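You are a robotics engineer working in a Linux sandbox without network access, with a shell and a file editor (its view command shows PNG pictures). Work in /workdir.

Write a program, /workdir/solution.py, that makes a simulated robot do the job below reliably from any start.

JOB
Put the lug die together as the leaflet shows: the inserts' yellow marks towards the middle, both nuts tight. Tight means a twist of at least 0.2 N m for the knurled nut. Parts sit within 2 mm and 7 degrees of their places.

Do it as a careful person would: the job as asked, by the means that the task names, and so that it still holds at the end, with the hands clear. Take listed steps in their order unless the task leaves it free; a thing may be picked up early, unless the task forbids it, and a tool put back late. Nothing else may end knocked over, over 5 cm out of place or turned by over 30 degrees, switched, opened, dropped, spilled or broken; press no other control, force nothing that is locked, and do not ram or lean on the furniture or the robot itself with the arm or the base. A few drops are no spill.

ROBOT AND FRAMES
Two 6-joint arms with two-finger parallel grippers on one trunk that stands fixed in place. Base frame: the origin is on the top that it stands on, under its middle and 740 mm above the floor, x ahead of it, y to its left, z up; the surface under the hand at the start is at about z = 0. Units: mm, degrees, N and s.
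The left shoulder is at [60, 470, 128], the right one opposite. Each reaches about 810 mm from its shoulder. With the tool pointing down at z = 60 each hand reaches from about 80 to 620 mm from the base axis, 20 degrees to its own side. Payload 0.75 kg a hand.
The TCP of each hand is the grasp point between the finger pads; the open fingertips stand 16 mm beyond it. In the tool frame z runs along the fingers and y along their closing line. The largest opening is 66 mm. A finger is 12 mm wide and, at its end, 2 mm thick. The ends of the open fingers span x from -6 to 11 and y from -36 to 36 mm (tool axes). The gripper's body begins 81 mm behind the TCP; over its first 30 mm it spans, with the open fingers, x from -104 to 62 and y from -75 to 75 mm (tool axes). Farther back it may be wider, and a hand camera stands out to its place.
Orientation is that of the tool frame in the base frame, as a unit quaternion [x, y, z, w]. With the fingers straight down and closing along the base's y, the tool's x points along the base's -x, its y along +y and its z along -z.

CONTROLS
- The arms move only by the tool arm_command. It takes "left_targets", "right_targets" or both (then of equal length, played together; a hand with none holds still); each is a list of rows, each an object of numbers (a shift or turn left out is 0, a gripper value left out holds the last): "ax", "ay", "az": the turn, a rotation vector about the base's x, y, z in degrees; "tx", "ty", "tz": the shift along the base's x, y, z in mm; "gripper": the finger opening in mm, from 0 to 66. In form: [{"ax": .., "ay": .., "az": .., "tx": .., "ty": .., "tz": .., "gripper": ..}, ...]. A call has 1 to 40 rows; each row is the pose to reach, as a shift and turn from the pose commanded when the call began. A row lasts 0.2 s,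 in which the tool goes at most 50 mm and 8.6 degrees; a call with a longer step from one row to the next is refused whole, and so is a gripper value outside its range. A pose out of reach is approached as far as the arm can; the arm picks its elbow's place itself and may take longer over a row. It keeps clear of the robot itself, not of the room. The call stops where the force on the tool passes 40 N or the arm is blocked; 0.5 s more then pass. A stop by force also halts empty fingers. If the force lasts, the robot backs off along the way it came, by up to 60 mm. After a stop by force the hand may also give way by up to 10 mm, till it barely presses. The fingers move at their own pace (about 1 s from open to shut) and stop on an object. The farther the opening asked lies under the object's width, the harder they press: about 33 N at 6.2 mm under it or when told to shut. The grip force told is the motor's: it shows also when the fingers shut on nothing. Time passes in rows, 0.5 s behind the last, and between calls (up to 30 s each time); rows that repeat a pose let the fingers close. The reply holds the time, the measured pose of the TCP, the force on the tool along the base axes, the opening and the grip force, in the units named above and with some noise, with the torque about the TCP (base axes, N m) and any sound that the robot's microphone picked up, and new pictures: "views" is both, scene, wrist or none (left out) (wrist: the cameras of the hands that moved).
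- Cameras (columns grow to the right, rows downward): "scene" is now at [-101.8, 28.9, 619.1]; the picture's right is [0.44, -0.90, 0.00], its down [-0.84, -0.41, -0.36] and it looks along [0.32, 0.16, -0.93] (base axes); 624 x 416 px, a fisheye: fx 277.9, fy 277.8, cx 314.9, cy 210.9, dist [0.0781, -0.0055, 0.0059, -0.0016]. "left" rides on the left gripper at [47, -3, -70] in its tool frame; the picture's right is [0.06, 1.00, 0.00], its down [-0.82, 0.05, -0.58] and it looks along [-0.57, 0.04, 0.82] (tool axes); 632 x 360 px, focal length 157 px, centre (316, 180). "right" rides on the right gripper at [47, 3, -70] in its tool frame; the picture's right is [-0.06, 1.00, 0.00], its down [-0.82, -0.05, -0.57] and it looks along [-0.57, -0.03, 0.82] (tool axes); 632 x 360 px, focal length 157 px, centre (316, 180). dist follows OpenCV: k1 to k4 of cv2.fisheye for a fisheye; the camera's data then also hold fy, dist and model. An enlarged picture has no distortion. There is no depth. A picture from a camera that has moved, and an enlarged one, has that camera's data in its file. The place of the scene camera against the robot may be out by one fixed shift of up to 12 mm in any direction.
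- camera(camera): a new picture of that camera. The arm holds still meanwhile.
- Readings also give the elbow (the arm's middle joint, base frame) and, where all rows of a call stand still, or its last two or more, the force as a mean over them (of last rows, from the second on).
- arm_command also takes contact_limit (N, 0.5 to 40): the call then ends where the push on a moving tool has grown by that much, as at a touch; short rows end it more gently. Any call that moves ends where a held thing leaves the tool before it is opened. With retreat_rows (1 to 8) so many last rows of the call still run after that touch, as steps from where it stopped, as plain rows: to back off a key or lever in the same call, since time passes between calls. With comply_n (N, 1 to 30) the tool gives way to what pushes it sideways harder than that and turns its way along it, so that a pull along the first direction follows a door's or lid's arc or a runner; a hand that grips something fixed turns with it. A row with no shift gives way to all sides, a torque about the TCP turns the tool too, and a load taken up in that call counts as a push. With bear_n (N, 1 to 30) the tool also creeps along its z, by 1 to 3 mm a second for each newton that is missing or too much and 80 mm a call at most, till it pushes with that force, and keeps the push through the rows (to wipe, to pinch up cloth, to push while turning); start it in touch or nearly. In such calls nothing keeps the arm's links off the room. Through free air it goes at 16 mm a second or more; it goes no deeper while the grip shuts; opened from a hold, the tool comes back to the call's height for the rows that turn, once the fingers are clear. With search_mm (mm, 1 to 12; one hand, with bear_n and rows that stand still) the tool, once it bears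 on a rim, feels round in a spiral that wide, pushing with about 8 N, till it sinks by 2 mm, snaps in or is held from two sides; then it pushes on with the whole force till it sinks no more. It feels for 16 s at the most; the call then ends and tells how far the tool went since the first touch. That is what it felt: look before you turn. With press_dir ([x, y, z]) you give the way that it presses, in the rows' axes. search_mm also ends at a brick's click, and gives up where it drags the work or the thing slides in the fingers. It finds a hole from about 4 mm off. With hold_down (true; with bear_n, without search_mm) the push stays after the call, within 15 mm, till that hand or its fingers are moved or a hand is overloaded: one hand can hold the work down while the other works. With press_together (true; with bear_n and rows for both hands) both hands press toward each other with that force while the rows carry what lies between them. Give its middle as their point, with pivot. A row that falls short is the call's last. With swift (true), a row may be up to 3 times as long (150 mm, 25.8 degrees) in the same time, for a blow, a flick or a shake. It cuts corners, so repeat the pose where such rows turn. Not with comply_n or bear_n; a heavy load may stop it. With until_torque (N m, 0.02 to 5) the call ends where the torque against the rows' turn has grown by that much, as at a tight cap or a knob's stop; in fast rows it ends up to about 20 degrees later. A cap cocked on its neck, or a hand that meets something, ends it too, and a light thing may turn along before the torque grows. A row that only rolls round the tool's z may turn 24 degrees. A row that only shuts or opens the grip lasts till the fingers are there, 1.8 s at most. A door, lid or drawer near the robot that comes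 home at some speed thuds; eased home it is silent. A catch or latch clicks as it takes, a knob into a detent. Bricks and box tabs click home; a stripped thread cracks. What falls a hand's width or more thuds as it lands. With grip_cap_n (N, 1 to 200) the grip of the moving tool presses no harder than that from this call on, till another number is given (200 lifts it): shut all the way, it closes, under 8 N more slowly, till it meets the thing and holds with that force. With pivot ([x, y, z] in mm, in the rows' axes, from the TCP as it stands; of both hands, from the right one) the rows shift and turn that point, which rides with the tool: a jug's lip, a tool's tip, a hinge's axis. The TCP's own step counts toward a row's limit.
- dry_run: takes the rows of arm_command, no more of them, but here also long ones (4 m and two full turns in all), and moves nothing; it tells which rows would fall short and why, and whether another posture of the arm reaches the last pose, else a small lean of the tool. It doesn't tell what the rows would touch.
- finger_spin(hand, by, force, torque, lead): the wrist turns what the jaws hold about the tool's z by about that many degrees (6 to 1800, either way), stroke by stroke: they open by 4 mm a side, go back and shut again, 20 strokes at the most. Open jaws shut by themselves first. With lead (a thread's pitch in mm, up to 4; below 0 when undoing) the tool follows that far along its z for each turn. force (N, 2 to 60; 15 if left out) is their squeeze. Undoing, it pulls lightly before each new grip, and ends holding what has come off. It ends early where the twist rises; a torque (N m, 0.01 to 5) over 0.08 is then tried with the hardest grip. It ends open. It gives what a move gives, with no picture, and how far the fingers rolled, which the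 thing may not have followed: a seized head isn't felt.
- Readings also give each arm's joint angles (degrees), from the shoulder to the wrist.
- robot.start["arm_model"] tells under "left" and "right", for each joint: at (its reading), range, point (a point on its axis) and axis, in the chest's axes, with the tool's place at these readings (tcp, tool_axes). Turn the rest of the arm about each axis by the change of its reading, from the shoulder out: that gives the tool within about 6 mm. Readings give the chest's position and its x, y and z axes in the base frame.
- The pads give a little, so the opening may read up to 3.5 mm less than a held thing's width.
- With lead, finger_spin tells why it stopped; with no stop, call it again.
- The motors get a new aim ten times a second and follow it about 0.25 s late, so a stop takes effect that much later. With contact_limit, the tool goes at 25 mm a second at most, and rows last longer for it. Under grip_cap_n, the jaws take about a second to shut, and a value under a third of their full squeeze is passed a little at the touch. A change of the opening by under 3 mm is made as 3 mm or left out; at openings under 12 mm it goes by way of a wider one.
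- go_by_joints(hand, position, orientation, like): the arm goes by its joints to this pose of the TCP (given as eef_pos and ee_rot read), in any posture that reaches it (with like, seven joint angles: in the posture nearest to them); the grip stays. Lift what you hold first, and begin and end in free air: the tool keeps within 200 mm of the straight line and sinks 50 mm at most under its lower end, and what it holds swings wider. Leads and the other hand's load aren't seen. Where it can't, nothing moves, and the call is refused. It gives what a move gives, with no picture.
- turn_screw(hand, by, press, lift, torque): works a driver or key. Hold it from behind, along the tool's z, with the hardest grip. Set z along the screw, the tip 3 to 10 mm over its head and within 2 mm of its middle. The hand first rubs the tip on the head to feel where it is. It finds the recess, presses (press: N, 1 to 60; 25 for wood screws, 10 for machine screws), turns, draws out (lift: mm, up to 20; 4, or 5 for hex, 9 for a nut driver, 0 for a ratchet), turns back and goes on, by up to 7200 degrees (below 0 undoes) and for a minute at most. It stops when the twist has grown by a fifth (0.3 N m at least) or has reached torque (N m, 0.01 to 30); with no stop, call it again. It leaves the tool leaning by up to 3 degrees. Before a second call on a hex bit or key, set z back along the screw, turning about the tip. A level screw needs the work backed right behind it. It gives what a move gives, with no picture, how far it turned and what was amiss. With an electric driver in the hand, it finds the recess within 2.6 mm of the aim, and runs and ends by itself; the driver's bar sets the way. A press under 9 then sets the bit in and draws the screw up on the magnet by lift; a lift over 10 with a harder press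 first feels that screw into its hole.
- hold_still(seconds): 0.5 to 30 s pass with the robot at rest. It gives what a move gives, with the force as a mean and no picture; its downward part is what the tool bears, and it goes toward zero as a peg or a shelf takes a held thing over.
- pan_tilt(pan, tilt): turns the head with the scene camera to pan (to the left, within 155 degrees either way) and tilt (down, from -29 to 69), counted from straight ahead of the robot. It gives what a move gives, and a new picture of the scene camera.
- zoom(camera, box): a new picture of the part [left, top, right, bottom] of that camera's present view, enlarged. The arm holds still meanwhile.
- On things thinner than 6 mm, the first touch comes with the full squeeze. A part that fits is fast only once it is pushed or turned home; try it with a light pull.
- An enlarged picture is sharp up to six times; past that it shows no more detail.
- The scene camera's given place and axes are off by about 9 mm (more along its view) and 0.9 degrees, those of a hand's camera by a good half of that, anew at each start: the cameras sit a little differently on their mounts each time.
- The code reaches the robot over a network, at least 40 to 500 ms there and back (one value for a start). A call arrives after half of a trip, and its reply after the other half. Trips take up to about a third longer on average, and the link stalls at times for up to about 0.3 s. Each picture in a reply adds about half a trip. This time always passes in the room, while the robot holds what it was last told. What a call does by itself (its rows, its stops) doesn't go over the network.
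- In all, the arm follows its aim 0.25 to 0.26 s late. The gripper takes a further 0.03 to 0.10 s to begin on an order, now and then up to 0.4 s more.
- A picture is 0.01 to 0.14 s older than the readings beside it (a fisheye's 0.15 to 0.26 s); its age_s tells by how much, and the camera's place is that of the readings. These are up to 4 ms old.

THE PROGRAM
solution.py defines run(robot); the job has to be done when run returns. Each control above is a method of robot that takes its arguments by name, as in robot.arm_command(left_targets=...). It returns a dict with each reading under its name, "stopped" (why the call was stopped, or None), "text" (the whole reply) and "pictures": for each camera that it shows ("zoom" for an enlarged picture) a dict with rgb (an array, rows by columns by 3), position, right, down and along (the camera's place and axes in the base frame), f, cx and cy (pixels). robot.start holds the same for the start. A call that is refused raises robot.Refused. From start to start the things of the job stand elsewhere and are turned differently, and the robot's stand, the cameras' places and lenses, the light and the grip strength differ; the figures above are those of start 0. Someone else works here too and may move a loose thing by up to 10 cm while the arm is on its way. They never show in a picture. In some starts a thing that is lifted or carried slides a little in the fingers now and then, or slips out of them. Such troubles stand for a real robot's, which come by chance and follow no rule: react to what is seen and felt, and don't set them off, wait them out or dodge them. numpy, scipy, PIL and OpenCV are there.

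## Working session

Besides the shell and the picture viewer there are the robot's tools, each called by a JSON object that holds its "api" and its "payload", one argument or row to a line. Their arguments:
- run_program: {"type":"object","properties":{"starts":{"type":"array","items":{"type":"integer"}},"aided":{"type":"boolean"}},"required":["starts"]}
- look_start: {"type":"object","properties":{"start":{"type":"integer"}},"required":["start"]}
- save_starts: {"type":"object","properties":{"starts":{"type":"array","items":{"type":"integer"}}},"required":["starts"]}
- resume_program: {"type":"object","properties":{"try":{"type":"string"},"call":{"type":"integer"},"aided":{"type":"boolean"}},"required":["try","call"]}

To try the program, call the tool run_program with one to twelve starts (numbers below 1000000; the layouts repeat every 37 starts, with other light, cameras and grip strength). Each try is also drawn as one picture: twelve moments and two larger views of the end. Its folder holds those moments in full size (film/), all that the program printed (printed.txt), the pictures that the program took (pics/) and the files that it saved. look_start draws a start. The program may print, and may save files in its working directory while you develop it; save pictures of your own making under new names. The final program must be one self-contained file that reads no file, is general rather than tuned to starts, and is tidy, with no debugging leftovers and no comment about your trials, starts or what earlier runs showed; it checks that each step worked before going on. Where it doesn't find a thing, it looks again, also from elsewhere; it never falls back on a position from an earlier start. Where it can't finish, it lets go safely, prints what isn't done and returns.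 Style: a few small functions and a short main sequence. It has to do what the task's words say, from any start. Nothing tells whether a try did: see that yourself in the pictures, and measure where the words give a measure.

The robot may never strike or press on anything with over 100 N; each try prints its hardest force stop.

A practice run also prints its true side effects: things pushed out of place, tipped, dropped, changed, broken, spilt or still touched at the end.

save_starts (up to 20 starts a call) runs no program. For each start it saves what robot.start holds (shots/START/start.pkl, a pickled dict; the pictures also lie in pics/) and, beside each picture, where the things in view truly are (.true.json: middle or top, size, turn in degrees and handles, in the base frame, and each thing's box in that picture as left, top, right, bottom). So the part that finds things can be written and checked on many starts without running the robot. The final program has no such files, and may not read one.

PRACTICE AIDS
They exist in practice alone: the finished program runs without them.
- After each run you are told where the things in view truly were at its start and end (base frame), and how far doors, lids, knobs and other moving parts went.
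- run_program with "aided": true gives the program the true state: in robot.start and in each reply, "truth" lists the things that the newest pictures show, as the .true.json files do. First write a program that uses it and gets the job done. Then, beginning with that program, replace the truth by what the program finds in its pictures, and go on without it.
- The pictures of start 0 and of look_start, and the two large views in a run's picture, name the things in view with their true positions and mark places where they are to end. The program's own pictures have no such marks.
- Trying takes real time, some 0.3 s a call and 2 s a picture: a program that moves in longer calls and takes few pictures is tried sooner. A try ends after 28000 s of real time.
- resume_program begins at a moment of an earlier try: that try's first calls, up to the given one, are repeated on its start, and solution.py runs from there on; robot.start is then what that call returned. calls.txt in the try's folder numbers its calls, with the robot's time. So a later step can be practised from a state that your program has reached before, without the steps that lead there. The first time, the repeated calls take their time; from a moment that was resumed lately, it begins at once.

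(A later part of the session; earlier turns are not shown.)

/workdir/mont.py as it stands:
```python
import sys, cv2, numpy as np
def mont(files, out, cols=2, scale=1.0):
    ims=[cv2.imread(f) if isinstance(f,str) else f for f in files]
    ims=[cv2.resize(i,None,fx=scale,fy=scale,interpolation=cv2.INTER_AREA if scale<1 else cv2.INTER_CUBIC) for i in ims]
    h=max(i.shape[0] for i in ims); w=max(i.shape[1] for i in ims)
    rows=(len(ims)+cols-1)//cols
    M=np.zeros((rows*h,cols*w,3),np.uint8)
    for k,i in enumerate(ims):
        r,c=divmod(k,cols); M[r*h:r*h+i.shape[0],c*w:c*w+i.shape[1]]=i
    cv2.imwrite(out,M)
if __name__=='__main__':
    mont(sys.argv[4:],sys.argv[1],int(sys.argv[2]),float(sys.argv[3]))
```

```bash
cd /workdir && cat src/d_arm.py
```

```text
# ---------------------------------------------------------------- an arm

JOINTS = [0, 1, 3, 4, 5, 6]
PLAY = np.array([.09, .85, .33, .06, .14, .08])   # how far a joint's aim must lead before the joint slides
SAG = np.array([0, -1.5, -.38, 0, 0, 0])          # aim less reading, at rest
ERROR_DOUBT = np.array([3] * 6 + [4] * 3 + [.6] * 3 + [8, 8, .5])
CRUISE = 115                                      # height that clears everything on the mat


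class Arm:
    """Kinematics with fitted errors (joint offsets, camera mount, foot), and moves that allow for friction."""

    def __init__(self, robot, side):
        self.robot, self.side, self.sign = robot, side, 1 if side == 'left' else -1
        model, chest = robot.start['arm_model'][side], np.array(robot.start['chest position'])
        self.zero, self.limits, self.axes = (np.array(model[key])[JOINTS] for key in ('at', 'range', 'axis'))
        self.axes /= norm(self.axes, axis=1, keepdims=True)
        self.pivots = np.array(model['point'])[JOINTS] + chest
        self.home = frame(model['tcp'] + chest, Rotation.from_matrix(np.array(model['tool_axes']).T).as_rotvec(degrees=True))
        self.error, self.load, self.q = np.zeros(15), None, self.zero
        self.read(robot.start)
        self.mount = inv(self.links(self.q)[-1]) @ camera_pose(robot.start['pictures'][side])

    def links(self, q):
        """The motion of each link from the model's posture, and last the tool's pose as it is read."""
        out = [np.eye(4)]
        for axis, pivot, angle in zip(self.axes, self.pivots, q - self.zero):
            turn = frame(turn=axis * angle)
            turn[:3, 3] = pivot - turn[:3, :3] @ pivot
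            out.append(out[-1] @ turn)
        return out[1:] + [out[-1] @ self.home]

    def solve(self, pose, q):
        for _ in range(25):
            *links, tool = self.links(q)
            axes = np.array([link[:3, :3] @ axis for link, axis in zip(links, self.axes)])
            levers = tool[:3, 3] - [apply(link, pivot) for link, pivot in zip(links, self.pivots)]
            step = np.linalg.solve(np.r_[np.radians(np.cross(axes, levers)).T, axes.T], between(tool, pose))
            q = q + step * min(1, 25 / (np.abs(step).max() + 1e-9))
            if np.abs(step).max() < .02:
                return q
        raise Trouble('a pose is out of reach')

    def tool(self, q=None, error=None):
        """The true pose of the tool at these joint readings."""
        q, error = self.q if q is None else q, self.error if error is None else error
        return frame(error[12:]) @ self.links(q + error[:6])[-1]

    def eye(self, q, error=None):
        error = self.error if error is None else error
        return self.tool(q, error) @ self.mount @ twist(error[6:12])

    def stretch(self, pose):
        """From the shoulder to the wrist."""
        return apply(pose, (0, 0, -200)) - self.error[12:] - self.pivots[1]

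    def joints(self, pose, near=None):
        """The readings at which the tool truly has this pose."""
        if near is None:
            x, y, _ = self.stretch(pose)
            bearing, yaw = np.degrees(np.arctan2([y, -pose[0, 1]], [x, pose[1, 1]]))
            near = np.array([-self.sign * bearing, 15, 80, 0, 85, self.sign * ((yaw - bearing + 180) % 360 - 180)])
        return self.solve(frame(-self.error[12:]) @ pose, near + self.error[:6]) - self.error[:6]

    def elbow_room(self, q):
        """How much farther the back of the upper arm may lean towards the left wall."""
        bearing, lean = np.radians(q[:2] * (-self.sign, 1))
        return LEFT_WALL - 36 - self.pivots[1, 1] - 300 * np.sin(lean) * np.sin(bearing)

    def slack(self, pose):
        """By how much the pose is within reach and the joints' ranges; negative if it is not."""
        spare = 601 - norm(self.stretch(pose))
        if spare < 0:
            return spare
        try:
            q = self.joints(pose)
        except Trouble:
            return -1
        return min(spare, (q - self.limits[:, 0]).min() - 4, (self.limits[:, 1] - q).min() - 4, q[4] - 15, self.elbow_room(q))

    def body(self, gap=None):
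        """The hand with what it holds, in the tool frame."""
        hand = PALM + fingers(self.gap if gap is None else gap)
        return hand + self.load[0].kind.shape.moved(self.load[1]) if self.load else hand

    def read(self, reply):
        turn = Rotation.from_quat(reply[self.side + '_ee_rot']).as_rotvec(degrees=True)
        self.q = self.solve(frame(reply[self.side + '_eef_pos'], turn), np.array(reply[self.side + '_joint angles'])[JOINTS])
        self.gap, self.aim = reply[self.side + '_finger_gap'], self.q + SAG

    def send(self, aims, touching=False, **row):
        """Plays joint aims. A touching move keeps its shortfall as a push; a free one counts it as sag."""
        while aims:
            start = self.links(self.aim)[-1]
            steps = [between(start, self.links(aim)[-1]) for aim in aims[:40]]
            count = next((k for k, step in enumerate(steps) if norm(step[3:]) > 110), len(steps))
            rows = [dict(zip(('tx', 'ty', 'tz', 'ax', 'ay', 'az'), step.tolist()), **row) for step in steps[:count]]
            reply = self.robot.arm_command(**{self.side + '_targets': rows})
            self.read(reply)
            if reply['stopped']:
                raise Trouble(f"the {self.side} arm was stopped: {reply['stopped']}")
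            if touching or aims[count:]:
                self.aim = aims[count - 1]
            aims = aims[count:]

    def follow(self, path, touching=False, **row):
        """Moves through joint postures, leading each joint by its play and relaxing it at the end."""
        aims, last = [self.aim], self.q
        for q in path:
            aim = q + SAG + PLAY * np.clip((q - last) / .05, -1, 1)
            change = between(self.links(aims[-1])[-1], self.links(aim)[-1])
            swing = max(norm(change[:3]) / 36, norm(change[3:]) / 7, np.abs(aim - aims[-1]).max() / 7.5,
                        np.abs(aim - aims[-1])[:3].max() / 3.5)
            aims += list(np.linspace(aims[-1], aim, int(swing) + 2)[1:])
            last = q
        self.send(aims[1:] + [aims[-1], last + SAG], touching, **row)

    def straight(self, start, end, q):
        change = between(start, end)
        path = [q]
        for share in np.linspace(0, 1, int(norm(change[:3]) / 15) + 2)[1:]:
            path.append(self.joints(shifted(start, change * share), path[-1]))
        return path[1:]

    def move(self, goal, touching=False, **row):
        self.follow(self.straight(self.tool(), goal, self.q), touching, **row)

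    def settle(self, goal, tolerance, tries=6):
        """Corrects until the fingertips, or the ends of what they hold, are that near their place sideways."""
        probes = [(PAD, 0, TIP)]
        if self.load:
            part, held = self.load
            probes = apply(held, [(s * np.ptp(part.kind.shape.edges[:, 0]) * .4, 0, 0) for s in BOTH])
        for _ in range(tries):
            miss = apply(self.tool(), probes) - apply(goal, probes)
            if norm(miss[:, :2], axis=1).max() < tolerance and np.abs(miss[:, 2]).max() < max(.8, tolerance):
                return
            self.move(goal)

    def grip(self, gap):
        aim = self.aim
        self.send([aim] * 3, True, gripper=float(gap))

    def aloft(self, pose):
        """The pose lifted to cruising height, and drawn in or pushed out if it cannot be taken there."""
        lowest = apply(pose, self.load[1][:3, 3] if self.load else (0, 0, TIP))[2]
        pose = raised(pose, max(0, CRUISE - lowest))
        x, y, z = self.stretch(pose)
        outward = np.array([x, y, 0]) / np.hypot(x, y)
        pose = frame(outward * min(0, np.sqrt(597 ** 2 - z ** 2) - np.hypot(x, y))) @ pose
        while self.elbow_room(self.joints(pose)) < 0:
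            pose = frame(outward * 5) @ pose
        return pose

    def travel(self, goal, fixtures, **row):
        """Up, across and down to the goal; across by way of an open place if the fixtures are in the way."""
        self.move(self.aloft(self.tool()))
        start, end = self.q, self.joints(self.aloft(goal))
        hub = self.joints(at(260, 220 * self.sign, 170) @ DOWN)[:5]

        def path(*stops):
            postures = np.vstack([np.linspace(a, b, 9)[1:] for a, b in zip([start, *stops], stops)])
            return [self.joints(self.aloft(self.tool(q)), q) for q in postures]

        def room(postures):
            return min(8, *(self.body(66).distance(apply(inv(self.tool(q)), fixtures)) for q in postures))

        route = path(end)
        if room(route) < 8:
            route = max(route, path(np.r_[hub, start[5]], np.r_[hub, end[5]], end), key=room)
        self.follow(route, **row)
        self.move(goal)

    def sight(self, q):
        """What the camera would show at these readings, with the hand and its load in the way."""
        blockers = [(fingers(self.gap, .6), self.tool(q))]
        if self.load:
            blockers.append((self.load[0].kind.shape, self.tool(q) @ self.load[1]))
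        return View(self.robot.start['pictures'][self.side], self.eye(q), blockers)

    def look(self, points, margin):
        """A picture enlarged to the points and a margin in mm round them."""
        sight = self.sight(self.q)
        pixels = sight.project(points)
        size = np.array(sight.rgb.shape[1::-1])
        pad = margin * sight.f / np.median(apply(inv(sight.pose), points)[:, 2])
        low, high = np.clip(pixels.min(0) - pad, 0, size), np.clip(pixels.max(0) + pad, 0, size)
        half = size / 2 * np.clip(((high - low) / size).max(), 1 / 6, 1)
        middle = np.clip((low + high) / 2, half, size - half)
        box = np.r_[middle - half, middle + half].round().astype(int).tolist()
        picture = self.robot.zoom(camera=self.side, box=box)['pictures']['zoom']
        return View(picture, sight.pose, sight.blockers)

    def misfit(self, error, sightings, pose):
        """How far the error model is from explaining (readings, pose in the camera) of one thing."""
        offs = [untwist(inv(pose) @ self.eye(q, error) @ seen) / (.25, .25, .35, .15, .15, .1) for q, seen in sightings]
        return np.r_[np.ravel(offs), error / ERROR_DOUBT]

    def learn(self, sightings, pose):
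        self.error = least_squares(self.misfit, self.error, args=(sightings, pose), loss='soft_l1', f_scale=2).x

    def insight(self, q):
        """What a sighting from this posture tells about the errors, as an information matrix."""
        sightings = [(q, frame((0, 0, 190)))]
        pose = self.eye(q) @ sightings[0][1]
        slope = np.array([self.misfit(self.error + d * .01, sightings, pose)[:6] * 100 for d in np.eye(15)])
        return slope @ slope.T
```

```bash
cd /workdir && cat src/e_job.py
```

```text
# ---------------------------------------------------------------- the job

@dataclass
class Seat:
    name: str
    place: np.ndarray     # in the base's frame
    gate: float           # height of the part's underside where it first meets the die
    guide: 'Seat' = None  # the seat of the part that has the holes for it
    part: Thing = None


def leaflet_steps():
    ejector = Seat('ejector plate', at(z=BASE_TOP), 51)
    holder = Seat('holder plate', at(z=51), 86)
    runner = Seat('runner block', at(z=51 + POCKET), 65, holder)
    inserts = [Seat('insert', at(yaw=yaw) @ at(-26.5, 0, 51 + POCKET), 74, holder) for yaw in HALF_TURN]
    return [*[Seat('rail', at(63 * s, 0, BASE_TOP), 86) for s in BOTH], ejector,
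            *[Seat('ejector pin', at(x, y, 20), 27, ejector) for x, y in PIN_PLACES],
            *[Seat('spring', at(40.5 * s, 0, 27), 51) for s in BOTH], holder, runner, *inserts,
            Seat('sprue cone', at(z=64), 74, runner),
            *[Seat('core pin', insert.place @ at(0, 4.4, 4), 71, insert) for insert in inserts],
            *[Seat('washer', at(63 * s, 0, 65), 86) for s in BOTH],
            *[Seat('nut', at(63 * s, 0, 67), 86) for s in BOTH]]


LOOSE = (10, 10, .7, .3, .3, 5)


class Cell:
    """The robot and what it knows of the table."""

    def __init__(self, robot):
        self.robot, self.arms = robot, [Arm(robot, side) for side in ('left', 'right')]
        self.things, self.head_error, self.out = [], None, list(self.arms)
        self.fixtures = np.vstack([shape.points() for shape in ROBOT])

    def named(self, name):
        stock = [guest for thing in self.things if thing.name in STOCK for guest in thing.guests]
        return [thing for thing in self.things + stock if thing.name == name]

    @property
    def base(self):
        return self.named('die base')[0]

    def obstacles(self, near, but=None):
        points = [apply(part.pose, part.kind.shape.points()) for thing in self.things
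                  for part in [thing, *thing.guests] if part is not but]
        points = np.vstack([self.fixtures, *points])
        return points[norm(points[:, :2] - near[:2, 3], axis=1) < 260]

    def park(self, keep=None):
        for arm in self.out:
            if arm is not keep:
                arm.travel(at(330, 450 * arm.sign, 260) @ DOWN, self.fixtures)
        self.out = [keep] if keep else []

    def survey(self):
        self.park()
        view = photograph_table(self.robot)
        if self.head_error is None:
            self.head_error = head_camera_error(view, read_table(view)[1])
        view.pose = self.head_error @ view.pose
        die = next((thing for thing in self.named('die base') if thing.guests), None)
        taken = (die.guests if die else []) + [arm.load[0] for arm in self.arms if arm.load]
        leaflet, things = read_table(view, die, [part.name for part in taken])
        for k, thing in enumerate(things):
            for known in self.named(thing.name) if thing.name in STOCK else ():
                known.place, things[k] = thing.place, known
        self.things = things
        self.fixtures = np.vstack([shape.points() for shape in ROBOT + [
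            LEAFLET.moved(leaflet), WALL.moved(at(leaflet[0, 3] + BEHIND_LEAFLET)), WALL.moved(at(300, LEFT_WALL, 0, 90))]])

    def calibrate(self, arm):
        """Fits the arm's errors to views of one large part from well spread postures."""
        self.park(arm)
        for thing in self.things:
            points = self.obstacles(thing.pose)
            poses = [at(*thing.pose[:2, 3], 30, yaw) @ frame(turn=lean) @ DOWN @ frame((5, 0, -125))
                     for yaw in range(0, 360, 30) for lean in ((0, 0, 0), (28, 0, 0), (-28, 0, 0), (0, 28, 0), (0, -28, 0))]
            poses = [pose for pose in poses if min(arm.slack(pose), arm.slack(raised(pose, 30))) > 10 and arm.body(66).distance(apply(inv(pose), points)) > 22]
            if len(poses) > 15:
                break
        insights = [arm.insight(arm.joints(pose)) for pose in poses]
        known, sightings = np.diag(1 / ERROR_DOUBT ** 2), []
        while len(sightings) < 8:
            if not poses:
                raise Trouble(f'the {arm.side} arm cannot be calibrated')
            first = not sightings
            k = np.argmax([arm.body(66).distance(apply(inv(pose), points)) - 100 * pose[2, 2] for pose in poses] if first
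                          else [np.linalg.slogdet(known + insight)[1] for insight in insights])
            arm.travel(raised(poses.pop(k), 30 * first), self.fixtures, gripper=66)
            insight, reach = insights.pop(k), (45, 35, 25)[min(2, len(sightings))]
            view = arm.look(apply(thing.pose, thing.shape.points()), reach * .5)
            pose, met = view.find(thing.shape, thing.pose, (15, 15, 15, 4, 4, 6), reach, .8)
            if met > .7:
                known += insight
                sightings.append((arm.q, inv(view.pose) @ pose))
                arm.learn(sightings, thing.pose)

    # ------------------------------------------------------------ choosing how to take hold

    def best_turn(self, arm, part, pose, grasp, rise, points):
        """The cost and pose of the best of the part's equal turns for handling it there."""
        body, options = PALM + fingers(opening(part.kind)), [(np.inf, pose)]
        for turn in part.kind.turns:
            tool = pose @ at(yaw=turn) @ grasp
            slack = arm.slack(raised(tool, rise))
            if slack > 0:
                above = points[points[:, 2] > apply(tool, (PAD, 0, TIP))[2] - 1]
                room = body.distance(apply(inv(tool), above))
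                if room > .3:
                    cost = 12 / min(room, 12) + 10 / min(slack + 2, 30) + abs(arm.joints(tool)[5]) / 300
                    options.append((cost, pose @ at(yaw=turn)))
        return min(options, key=lambda option: option[0])

    def plan(self, part, pose, rise, arms):
        """The best (cost, arm, grasp, part's turned pose, target's turned pose) for moving the part to pose."""
        here, there = self.obstacles(part.pose, part), self.obstacles(pose, part)
        best = (np.inf, None)
        for lean, grasp in grasps(part):
            for arm in arms if abs(lean) / 4 + 3 < best[0] else ():
                cost, source = self.best_turn(arm, part, part.pose, grasp, hover(part.kind), here)
                if cost < best[0]:
                    more, target = self.best_turn(arm, part, pose, grasp, rise, there)
                    best = min(best, (cost + more + abs(lean) / 4, arm, grasp, source, target), key=lambda plan: plan[0])
        return best

    # ------------------------------------------------------------ looking

    def locate(self, arm, thing, near=None):
        """Looks at a thing on the mat (near: only round this point); gives its pose and the view."""
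        points = apply(thing.pose, thing.shape.points())
        if near is not None:
            shown = apply(thing.pose, arm.sight(arm.q).visible(thing.shape, thing.pose)[0])
            order = np.argsort(norm(shown - near, axis=1))
            points = shown[order[:max(250, len(order) // 2)]] if len(shown) else points
        for reach, yaws in ((5, (0,)), (20, range(-9, 10, 3))):
            view = arm.look(points, reach + 2)
            pose, met = view.fit(thing.shape, thing.pose, LOOSE, reach, yaws)
            if met > .5:
                thing.place = level(pose)
                return pose, view
        raise Trouble(f'the {thing.name} is not where it was')

    def locate_guest(self, view, host_pose, part, sigma):
        """Refines where a part sits in its host, in a view of the host."""
        others = sum((g.kind.shape.moved(g.place) for g in part.host.guests if g is not part), part.host.kind.shape)
        blockers, view.blockers = view.blockers, view.blockers + [(others, host_pose)]
        pose, met = view.fit(part.kind.shape, host_pose @ part.place, sigma)
        view.blockers = blockers
        return inv(host_pose) @ pose, met

    def check_hold(self, arm):
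        """Looks at how the part lies in the fingers."""
        part, held = arm.load
        tool = arm.tool()
        view = arm.look(apply(tool @ held, part.kind.shape.points()), 4)
        view.blockers = [(fingers(part.kind.width + 1.5, .4), tool)]
        pose, met = view.fit(part.kind.shape, arm.tool() @ held, (1, .7, .4, .3, .6, .4))
        arm.load = part, inv(arm.tool()) @ pose

    # ------------------------------------------------------------ handling

    def pick(self, arm, part, grasp, source):
        self.park(arm)
        kind, turn = part.kind, inv(part.pose) @ source
        arm.travel(raised(source @ grasp, hover(kind)), self.fixtures, gripper=float(opening(kind)))
        pose, view = self.locate(arm, part.host or part, part.pose[:3, 3] if part.host else None)
        if part.host:
            pose = pose @ self.locate_guest(view, pose, part, (.4, .4, .2, .4, .4, 1))[0]
        goal = pose @ turn @ grasp
        arm.settle(raised(goal, hover(kind) - 18), 1.5)
        arm.settle(raised(goal, 3), 1)
        arm.settle(goal, .7, 4)
        arm.grip(0)
        if abs(arm.gap + 1 - kind.width) > 2.9:
            raise Trouble(f'the {part.name} was not gripped')
        x, _, z = apply(inv(arm.tool()), pose[:3, 3])
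        lean = untwist(inv(arm.tool()) @ goal)[4]
        held = frame(turn=(0, lean, 0)) @ inv(grasp)
        held[:3, 3] = x, 0, z
        (part.host.guests if part.host else self.things).remove(part)
        arm.load, part.host = (part, held), None
        arm.move(raised(arm.tool(), hover(kind)))

    def viewpoint(self, arm, goal, seat):
        """A tool pose over the die from which enough of it shows past the held part."""
        base, points = self.base, self.obstacles(goal)
        poses = [raised(goal, seat.gate + 10 - seat.place[2, 3])]
        high = raised(goal, max(100, seat.gate + 10) - seat.place[2, 3])
        poses += [frame(goal[:3, :2] @ shift * (1, 1, 0)) @ high
                  for shift in ((-35, 0), (0, 60), (0, -60), (-70, 0), (0, 90), (0, -90))]
        poses = poses[:1] + [pose for pose in poses[1:]
                             if arm.slack(pose) > 0 and arm.body().distance(apply(inv(pose), points)) > 6]
        counts = [len(arm.sight(arm.joints(pose)).visible(base.shape, base.pose)[0]) for pose in poses]
        return next(pose for pose, count in zip(poses, counts) if count >= min(250, .8 * max(counts)))

    def aim_at(self, arm, seat, turn):
        """Looks at the held part and the die; gives the tool's pose with the part in its seat."""
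        arm.travel(self.viewpoint(arm, self.base.pose @ seat.place @ turn @ inv(arm.load[1]), seat), self.fixtures)
        self.check_hold(arm)
        pose, view = self.locate(arm, self.base, apply(self.base.pose, seat.place[:3, 3]))
        place = seat.place
        if seat.guide:
            guide = seat.guide.part
            guide.place = level(self.locate_guest(view, pose, guide, (.4, .4, .05, .05, .05, .5))[0], guide.place[2, 3])
            place = guide.place @ inv(seat.guide.place) @ place
        return pose @ place @ turn @ inv(arm.load[1])

    def put_in(self, arm, seat, turn):
        part = arm.load[0]
        goal = self.aim_at(arm, seat, turn)
        height = seat.gate - seat.place[2, 3]
        arm.move(raised(goal, max(height + 8, height_over(arm, goal))))
        arm.settle(raised(goal, height + 2), .45)
        for _ in range(4):
            if part.name == 'nut': sink(arm, goal); feel(arm, goal); break
            if sink(arm, goal) < (11 if part.name == 'washer' else 2) or feel(arm, goal) < 2:
                break
            goal = raised(arm.tool(), -height_over(arm, goal))
        else:
            raise Trouble(f'the {part.name} does not go in')
        arm.follow([arm.q], True)
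        if part.name == 'nut':
            screw_down(arm)
        arm.grip(opening(part.kind))
        arm.load = None
        part.host, part.place, seat.part = self.base, seat.place, part
        self.base.guests.append(part)
        arm.move(raised(arm.tool(), hover(part.kind)))
        self.check_seat(arm, seat)

    def check_seat(self, arm, seat):
        pose, view = self.locate(arm, self.base, apply(self.base.pose, seat.place[:3, 3]))
        place, met = self.locate_guest(view, pose, seat.part, (1, 1, 1, 1, 1, 2))

    def move_closer(self, part, pose, rise):
        """Sets the part down on a free spot from which one arm can bring it to pose."""
        spots = [at(x, y) for x, y in product(range(90, 400, 30), range(-240, 241, 30))]
        points = np.vstack([self.obstacles(spot, part) for spot in (at(250, -160), at(250, 160), at(100))])
        points = points[points[:, 2] < 100, :2]
        radius = norm(part.kind.shape.points()[:, :2], axis=1).max()
        spots = [spot for spot in spots if norm(points - spot[:2, 3], axis=1).min() > max(radius + 15, 45)]
        spots.sort(key=lambda spot: max(norm(arm.stretch(spot @ DOWN)) for arm in self.arms))
        for spot, yaw in product(spots[:12], (0,) if part.kind.turns is ROUND else (0, 90, 45, 135)):
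            stand_in = Thing(part.name, spot @ at(yaw=yaw))
            if self.plan(stand_in, pose, rise, self.arms)[1]:
                _, arm, *how = self.plan(part, stand_in.pose, hover(part.kind), self.arms)
                if arm:
                    self.pick(arm, part, *how[:2])
                    return self.put_down(arm, how[2])
        raise Trouble(f'the {part.name} cannot be brought to the die')

    def put_down(self, arm, pose):
        part, held = arm.load
        goal = pose @ inv(held)
        arm.travel(raised(goal, hover(part.kind)), self.fixtures)
        arm.settle(raised(goal, 3), 1)
        sink(arm, goal)
        arm.follow([arm.q], True)
        part.place = level(arm.tool() @ held)
        arm.grip(opening(part.kind))
        arm.load = None
        self.things.append(part)
        arm.move(raised(arm.tool(), hover(part.kind)))

    def fill(self, seat):
        pose, rise = self.base.pose @ seat.place, seat.gate + 10 - seat.place[2, 3]
        parts = sorted(self.named(seat.name), key=lambda part: norm(part.pose[:3, 3] - pose[:3, 3]))
        if not parts:
            raise Trouble(f'no {seat.name} is in sight')
        plans = [(self.plan(part, pose, rise, self.arms), part) for part in parts[:2]]
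        (cost, arm, *how), part = min(plans, key=lambda entry: entry[0][0])
        if not arm:
            self.move_closer(part, pose, rise)
            cost, arm, *how = self.plan(part, pose, rise, self.arms)
        grasp, source, target = how
        self.pick(arm, part, grasp, source)
        self.put_in(arm, seat, inv(pose) @ target)


def opening(kind):
    return min(66, max(13, kind.width + 10))


def hover(kind):
    """How far the hand rises from a grip for the fingertips to be well over the part."""
    return kind.shape.points()[:, 2].max() - kind.tips + 24


def grasps(part):
    """The ways to hold a part, as (lean about the closing line, tool pose in the part's frame)."""
    centre = 0 if part.name == 'nut' else PAD
    for lean, spin in product((0,) if part.name == 'nut' else (0, 15, -15, 30, -30),
                              HALF_TURN if part.kind.turns is ONE_WAY else ONE_WAY):
        lift = 5.5 * abs(np.sin(np.radians(lean))) * (part.kind.tips > 0)
        yield lean, at(z=part.kind.tips + lift, yaw=spin) @ frame(turn=(0, lean, 0)) @ DOWN @ at(-centre, 0, -TIP)


def height_over(arm, goal):
    point = arm.load[1][:3, 3]
    return apply(arm.tool(), point)[2] - apply(goal, point)[2]


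def sink(arm, goal):
    """Lowers the load step by step until it rests on something; gives its height over the goal."""
    asked = height_over(arm, goal)
    for step in range(40):
        before = height_over(arm, goal)
        asked -= 4 if step < 2 or before < 10 else 6
        arm.follow([arm.joints(raised(goal, asked), arm.q)], True)
        height = height_over(arm, goal)
        if height - asked > 5 and before - height < 1 or height < -8:
            break
    return height


def feel(arm, goal):
    """Feels round for the hole under the load and pushes it in; gives its height over the goal."""
    arm.read(arm.robot.arm_command(**{arm.side + '_targets': [{}] * 3}, bear_n=4, search_mm=3, press_dir=[0, 0, -1]))
    return height_over(arm, goal)


def screw_down(arm):
    for _ in range(4):
        reply = arm.robot.finger_spin(hand=arm.side, by=1800, force=15, torque=.4, lead=1.25)
        arm.read(reply)
        P(reply['stopped'], arm.tool()[:3, 3], arm.gap, [l for l in reply['text'].split('\n') if not any(w in l for w in ('right_' if arm.side == 'left' else 'left_', 'chest', 'head', 'joint', 'elbow', 'ee_rot'))])


def run(robot):
    cell = Cell(robot)
    cell.survey()
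    for arm in cell.arms:
        cell.calibrate(arm)
    for seat in leaflet_steps():
        cell.fill(seat)
    cell.park()
```

```bash
cd /workdir && cat src/z_dev.py ed.py off.py; ls; ls runs | tail -30
```

```text
# ================================================================ development hooks
import os, pickle, sys, time, traceback, json
np.set_printoptions(precision=2, suppress=True, linewidth=200)
class Rec:
    def __init__(s, robot):
        s.r, s.start, s.Refused, s.n, s.log, s.last, s.real = robot, robot.start, robot.Refused, 0, [], {}, 0
    def __getattr__(s, name):
        f = getattr(s.r, name)
        def g(**k):
            t = time.time(); o = f(**k); s.n += 1; s.real += time.time() - t; s.last.update(o)
            if 'sound' in o.get('text', '') or o.get('stopped') and 'search_mm' not in k:
                P('  !!', name, o.get('stopped'), [l for l in o['text'].split('\n') if 'sound' in l])
            s.log.append((s.n, name, k, {a: b for a, b in o.items() if a not in ('pictures', 'text')}))
            return o
        return g
R = None; NF = [0]; TAG = ['']
def P(*a):
    with open('dev.txt', 'a') as f: print(f'[{R.n}]', *a, file=f)
def draw(view, items):
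    im = view.rgb[..., ::-1].copy()
    for k, (shape, T) in enumerate(items):
        for p in view.visible(shape, T)[1]: cv2.circle(im, tuple(np.round(p * 8).astype(int).tolist()), 4, [(255, 0, 255), (0, 255, 0)][k], -1, cv2.LINE_AA, 3)
    return im
_fit = View.fit
def fit(s, shape, prior, sigma, reach=0, yaws=(0,)):
    pose, met = _fit(s, shape, prior, sigma, reach, yaws)
    if s.rgb.shape[0] < 400:
        who = sys._getframe(1).f_code.co_name; NF[0] += 1; name = f'fits/{R.n:04d}_{NF[0]:03d}_{who}'
        os.makedirs('fits', exist_ok=True); cv2.imwrite(name + '.jpg', draw(s, [(shape, pose)]))
        if who != 'find': P(f'  fit {NF[0]} {who} met {met:.2f} n {len(s.visible(shape, pose)[0])} f {s.f:.0f}', untwist(inv(prior) @ pose))
        pickle.dump((R.n, s.f, s.centre, s.pose, [(b.__dict__, p) for b, p in s.blockers], shape.__dict__, prior, sigma, reach, yaws, pose, met), open(name + '.pkl', 'wb'))
        cv2.imwrite(f'fits/{R.n:04d}.png', s.rgb[..., ::-1])
    return pose, met
View.fit = fit
def wrap(owner, name, after=None, before=None):
    f = getattr(owner, name) if owner else globals()[name]
    def g(*a, **k):
        n = R.n
        if before: before(*a, **k)
        o = f(*a, **k)
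        if after: after(o, R.n - n, *a, **k)
        return o
    setattr(owner, name, g) if owner else globals().__setitem__(name, g)
def miss(arm, goal):
    p = arm.load[1][:3, 3] if arm.load else np.array((PAD, 0, TIP))
    return np.r_[apply(arm.tool(), p) - apply(goal, p), between(goal, arm.tool())[3:]]
wrap(Arm, 'settle', lambda o, n, arm, goal, tol, *a: P(f'  settle {tol} in {n}', miss(arm, goal)))
wrap(None, 'sink', lambda o, n, arm, goal: P(f'  sink {o:.2f} in {n}', miss(arm, goal), 'F', R.last[arm.side + '_wrist_force']))
wrap(None, 'feel', lambda o, n, arm, goal: P(f'  feel {o:.2f}', miss(arm, goal), R.last['time_s'], str(R.last['stopped'])[30:90], [l[-20:] for l in R.last['text'].split('\n') if 'touch' in l]))
wrap(Arm, 'grip', lambda o, n, arm, gap: P('  grip', gap, '->', arm.gap))
wrap(Arm, 'learn', lambda o, n, arm, s, p: len(s) > 7 and P('  learn', arm.error, 'rms %.2f' % arm.misfit(arm.error, s, p)[:-15].std()))
wrap(Cell, 'pick', None, lambda c, arm, part, grasp, source: P('PICK', arm.side, part.name, untwist(source)[[0, 1, 5]], 'lean %.0f' % np.degrees(np.arcsin(grasp[0, 2])), 'q', arm.joints(source @ grasp).round()))
wrap(Cell, 'put_in', None, lambda c, arm, seat, turn: P('PUT', seat.name, seat.place[:3, 3], 'turn %.0f' % untwist(turn)[5]))
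wrap(Cell, 'survey', lambda o, n, c: P('SURVEY', len(c.things)))
def save(cell, seats, k):
    start = {a: b for a, b in cell.robot.start.items()}
    robot = cell.robot; cell.robot = None
    for a in cell.arms: a.robot = None
    import io
    class Pk(pickle.Pickler):
        def persistent_id(s, o):
            if isinstance(o, Kind): return ('kind', next(n for n in KINDS if KINDS[n] is o))
            if isinstance(o, type) and o.__name__ in ('Cell', 'Arm', 'Thing', 'Seat', 'Shape'): return ('cls', o.__name__)
    with open(f'state{k:02d}.pkl', 'wb') as f: Pk(f).dump((cell, seats, k, robot.start, R.n))
    cell.robot = robot
    for a in cell.arms: a.robot = robot
def restore(path):
    class Up(pickle.Unpickler):
        def persistent_load(s, p): return KINDS[p[1]] if p[0] == 'kind' else globals()[p[1]]
    cell, seats, k, R.start, R.n = Up(open(path, 'rb')).load()
    cell.robot = R
    for a in cell.arms: a.robot = R
    for seat, new in zip(seats, leaflet_steps()): seat.place, seat.gate = new.place, new.gate
    return cell, seats, k
def run(robot):
    global R
    R = Rec(robot); t0 = time.time()
    try:
        if 'experiment' in globals(): experiment(R); pickle.dump(R.log, open('log.pkl', 'wb')); return
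        if RESUME: cell, seats, first = restore(RESUME)
        else:
            cell, seats, first = Cell(R), leaflet_steps(), 0
            cell.survey()
            for arm in cell.arms: cell.calibrate(arm)
        for k in range(first, min(LAST, len(seats))):
            save(cell, seats, k); P(f'===== STEP {k} {seats[k].name} real {time.time() - t0:.0f} robot {R.real:.0f} sim {R.last.get("time_s")}')
            for attempt in range(3):
                try: cell.fill(seats[k]); break
                except Trouble as e:
                    P('TROUBLE', e)
                    if 'where it was' not in str(e) or attempt == 2 or any(a.load for a in cell.arms): raise
                    cell.survey(); save(cell, seats, k)
        save(cell, seats, LAST); P('end of steps'); cell.park()
    except Exception:
        P(traceback.format_exc()[-700:]); print(traceback.format_exc()[-200:])
    pickle.dump(R.log, open('log.pkl', 'wb'))
def rep(path, old, new, count=1):
    s = open(path).read()
    assert s.count(old) >= 1, (path, old)
    assert count != 1 or s.count(old) == 1, ('many', path, old)
    open(path, 'w').write(s.replace(old, new))
def sub(path, start, end, new):
    s = open(path).read(); a = s.index(start); b = s.index(end, a + 1) if end else len(s)
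    open(path, 'w').write(s[:a] + new + s[b:])
A, B, C, D, E, Z = ['/workdir/src/' + n + '.py' for n in ('a_geometry', 'b_parts', 'c_vision', 'd_arm', 'e_job', 'z_dev')]
import sys,time,pickle,glob,os
for f in sorted(glob.glob('/workdir/src/[a-e]_*.py')): exec(open(f).read())
from mont import mont
np.set_printoptions(precision=2,suppress=True,linewidth=200)
def mk(d):
    s=Shape(); s.__dict__.update(d); return s
def getfit(f):
    n,ff,c,pose,bl,sh,prior,sigma,reach,yaws,out,met=pickle.load(open(f,'rb'))
    v=View(dict(rgb=cv2.imread(os.path.dirname(f)+f'/{n:04d}.png')[...,::-1].copy(),f=ff,cx=c[0]+.5,cy=c[1]+.5),pose,[(mk(b),p) for b,p in bl])
    return v,mk(sh),prior,sigma,reach,yaws,out,met,n
def draw(view, items, scale=1):
    im = cv2.resize(view.rgb[..., ::-1].copy(),None,fx=scale,fy=scale,interpolation=cv2.INTER_CUBIC)
    for k, (shape, T) in enumerate(items):
        for p in view.visible(shape, T)[1]: cv2.circle(im, tuple(np.round(((p+.5)*scale-.5) * 8).astype(int).tolist()), 4, [(255, 0, 255), (0, 255, 0)][k%2], -1, cv2.LINE_AA, 3)
    return im
class FakeRobot:
    def __init__(s,start): s.start=start
def start_of(run):
    return pickle.load(open(f'/workdir/shots/{int(run.split("start")[1])}/start.pkl','rb'))
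def load_state(path):
    class Up(pickle.Unpickler):
        def persistent_load(s, p): return KINDS[p[1]] if p[0] == 'kind' else globals()[p[1]]
    cell, seats, k, start, n = Up(open(path, 'rb')).load(); cell.robot = FakeRobot(start)
    for a in cell.arms: a.robot = cell.robot
    return cell, seats, k, n
def trace(run, a, b, side, point=(PAD,0,TIP)):
    cell=load_state(sorted(glob.glob(f'runs/{run}/state*.pkl'))[-1])[0]; arm=cell.arms[side=='right']; T0=None
    for n,name,k,o in pickle.load(open(f'runs/{run}/log.pkl','rb')):
        if a<=n<=b and side+'_eef_pos' in o:
            arm.read(o); T=arm.tool(); T0=T if T0 is None else T0
            rows=k.get(side+'_targets',[{}]); last=np.array([rows[-1].get(x,0) for x in ('tx','ty','tz')])
            print(n,'%.1f'%o['time_s'],len(rows),last,'p',apply(T,point),'rot',between(T0,T)[3:],'F',o[side+'_wrist_force'],o[side+'_finger_gap'])
__pycache__
baseT.pkl
cal.pkl
dev.py
ed.py
fr.py
geo.py
kin.py
m1.py
m2.py
m3.py
m4.py
m5.py
m6.py
m7.py
mk.sh
mont.py
o1.pkl
o1.py
o2.py
o3.py
o4.py
o5.py
off.py
pics
plot.py
runs
s1.py
s2.py
s3.py
s4.py
s5.py
shots
solution.py
src
start0
t1.py
t2.py
t3.py
t4.py
v
vis.py
007_start0
008_start0
009_start1
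009_start2
009_start4
010_start10
010_start12
010_start15
010_start17
010_start19
010_start3
010_start4
010_start5
010_start7
010_start8
010_start9
011_start3
012_start3
012_start4
013_start4
014_start4
015_start3
015_start4
016_start4
017_start4
018_start4
019_start4
020_start4
021_start4
022_start4
```

```bash
cd /workdir && tail -32 runs/021_start4/dev.txt | cut -c1-330; echo; tail -20 runs/022_start4/dev.txt | cut -c1-330; ls runs/022_start4 runs/020_start4 runs/019_start4; tail -5 runs/022_start4/calls.txt | cut -c1-300
```

```text
[834] ===== STEP 18 nut real 0 robot 0 sim None
[834] PICK left nut [ 66.25 -63.34 -75.01] lean 0 q [89. 43. 62. -2. 76. 19.]
[838]   fit 1 locate met 0.74 n 102 f 942 [-0.96  3.12  0.92 -0.08  0.02 -0.01]
[842]   settle 1.5 in 4 [-0.76  0.81  0.39  0.2   0.11 -0.36]
[845]   settle 1 in 3 [-0.13 -0.63 -0.11  0.04  0.07  0.17]
[847]   settle 0.7 in 2 [-0.31 -0.38 -0.01 -0.06  0.13 -0.13]
[848]   grip 0 -> 26.5
[849] PUT nut [63.  0. 67.] turn 180
[853]   fit 2 check_hold met 0.77 n 103 f 902 [-0.5   0.02 -0.21  0.05  0.05  0.  ]
[854]   fit 3 locate met 0.63 n 729 f 412 [ 0.4  -0.09  1.7  -0.11 -0.42 -0.02]
[861]   settle 0.45 in 6 [0.06 0.16 0.4  0.1  0.05 0.13]
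[863]   sink 18.47 in 2 [ 0.39 -3.12 18.47 -0.87 -0.09  0.15] F [0.4, -3.9, 4.5]
[864]   feel 9.26 [ 0.03  0.22  9.26 -1.09 -0.22  0.05] 1614.6 it sank and bears again, or is held from two sides; the comm ['h: [-0.5, 3.3, -9.0]']
[866] None [209.26  81.7  107.43] 65.8 ['time_s: 1690.2', 'left_eef_pos: [211.9, 82.1, 105.0]', 'left_wrist_force: [2.5, -4.7, 0.4]', 'left_mean force: [1.59, -3.88, -0.06]', 'left_torque: [0.02, 0.05, 0.02]', 'left_finger_gap: 65.8', 'left_gripper_force: 0.1', 'fingers rolled: 690.0', 'strokes: 5']
[867] None [210.32  80.76 106.6 ] 40.8 ['time_s: 1755.5', 'left_eef_pos: [212.9, 81.2, 104.1]', 'left_wrist_force: [-1.0, 2.9, -1.6]', 'left_mean force: [-1.3, 2.79, -2.93]', 'left_torque: [-0.19, -0.04, 0.05]', 'left_finger_gap: 40.8', 'left_gripper_force: 0.1', 'fingers rolled: 410.0', 'strokes: 7']
[868] None [210.86  80.15 102.9 ] 65.8 ['time_s: 1822.6', 'left_eef_pos: [213.4, 80.6, 100.4]', 'left_wrist_force: [-0.1, 1.4, -0.8]', 'left_mean force: [-0.11, 0.48, -0.32]', 'left_torque: [-0.1, -0.01, 0.06]', 'left_finger_gap: 65.8', 'left_gripper_force: 0.0', 'fingers rolled: 730.0', 'strokes: 5']
[869] None [210.67  80.34 100.9 ] 40.8 ['time_s: 1886.9', 'left_eef_pos: [213.2, 80.8, 98.4]', 'left_wrist_force: [0.4, 0.0, 0.0]', 'left_mean force: [0.03, 0.2, -0.09]', 'left_torque: [-0.13, 0.0, 0.02]', 'left_finger_gap: 40.8', 'left_gripper_force: 0.0', 'fingers rolled: 900.0', 'strokes: 6']
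[870]   grip 36 -> 35.9
[872]   fit 4 locate met 0.61 n 765 f 468 [-0.48 -0.38  1.4  -0.05 -0.23  0.02]
[872]   fit 5 locate_guest met 0.83 n 103 f 468 [ 0.07 -0.03  0.1   0.21 -0.07 -0.  ]
[872] end of steps

[836]   grip 40 -> 39.8
[841]   settle 0.7 in 5 [ 0.6  -0.18  0.18 -0.07  0.07  0.02]
[842] 195.3552520275116 [210.84  78.66  71.37] None ['time_s: 1999.0', 'left_eef_pos: [213.3, 79.2, 69.1]', 'left_ee_rot: [0.855, -0.517, -0.002, -0.023]', 'left_wrist_force: [-1.4, 0.5, 1.9]', 'left_mean force: [-1.32, -0.09, 1.82]', 'left_torque: [0.01, -0.01, 0.39]', 'left_finger_gap: 66.0', 'left_gripper_force: 0.0', 'left_j
[843]   grip 40 -> 58.0
[845]   !! arm_command stopped in row 4 (left hand): the held thing left the tool; the commanded pose is now the measured one []
[845] olution.py", line 672, in settle
    self.move(goal)
    ~~~~~~~~~^^^^^^
  File "solution.py", line 660, in move
    self.follow(self.straight(self.tool(), goal, self.q), touching, **row)
    ~~~~~~~~~~~^^^^^^^^^^^^^^^^^^^^^^^^^^^^^^^^^^^^^^^^^^^^^^^^^^^^^^^^^^^
  File "solution.py", line 650, in follow
    self.send(aims[1:] + [aims[-1], last + SAG], touching, **row)
    ~~~~~~~~~^^^^^^^^^^^^^^^^^^^^^^^^^^^^^^^^^^^^^^^^^^^^^^^^^^^^
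  File "solution.py", line 635, in send
    raise Trouble(f"the {self.side} arm was stopped: {reply['stopped']}")
<run_path>.Trouble: the left arm was stopped: stopped in row 4 (left hand): the held thing left the tool; the commanded pose is now the measured one

runs/019_start4:
calls.txt
dev.txt
film
film.png
fits
log.pkl
pics
printed.txt
solution.py
state10.pkl
state11.pkl
state12.pkl
state13.pkl
state14.pkl
state15.pkl
state16.pkl
state17.pkl

runs/020_start4:
calls.txt
dev.txt
film
film.png
fits
log.pkl
pics
printed.txt
solution.py
state17.pkl
state18.pkl

runs/022_start4:
calls.txt
dev.txt
film
film.png
log.pkl
printed.txt
solution.py
876 1919.0 s arm_command
877 1999.0 s finger_spin
878 2000.7 s arm_command
879 2002.7 s arm_command
880 2004.8 s arm_command
```

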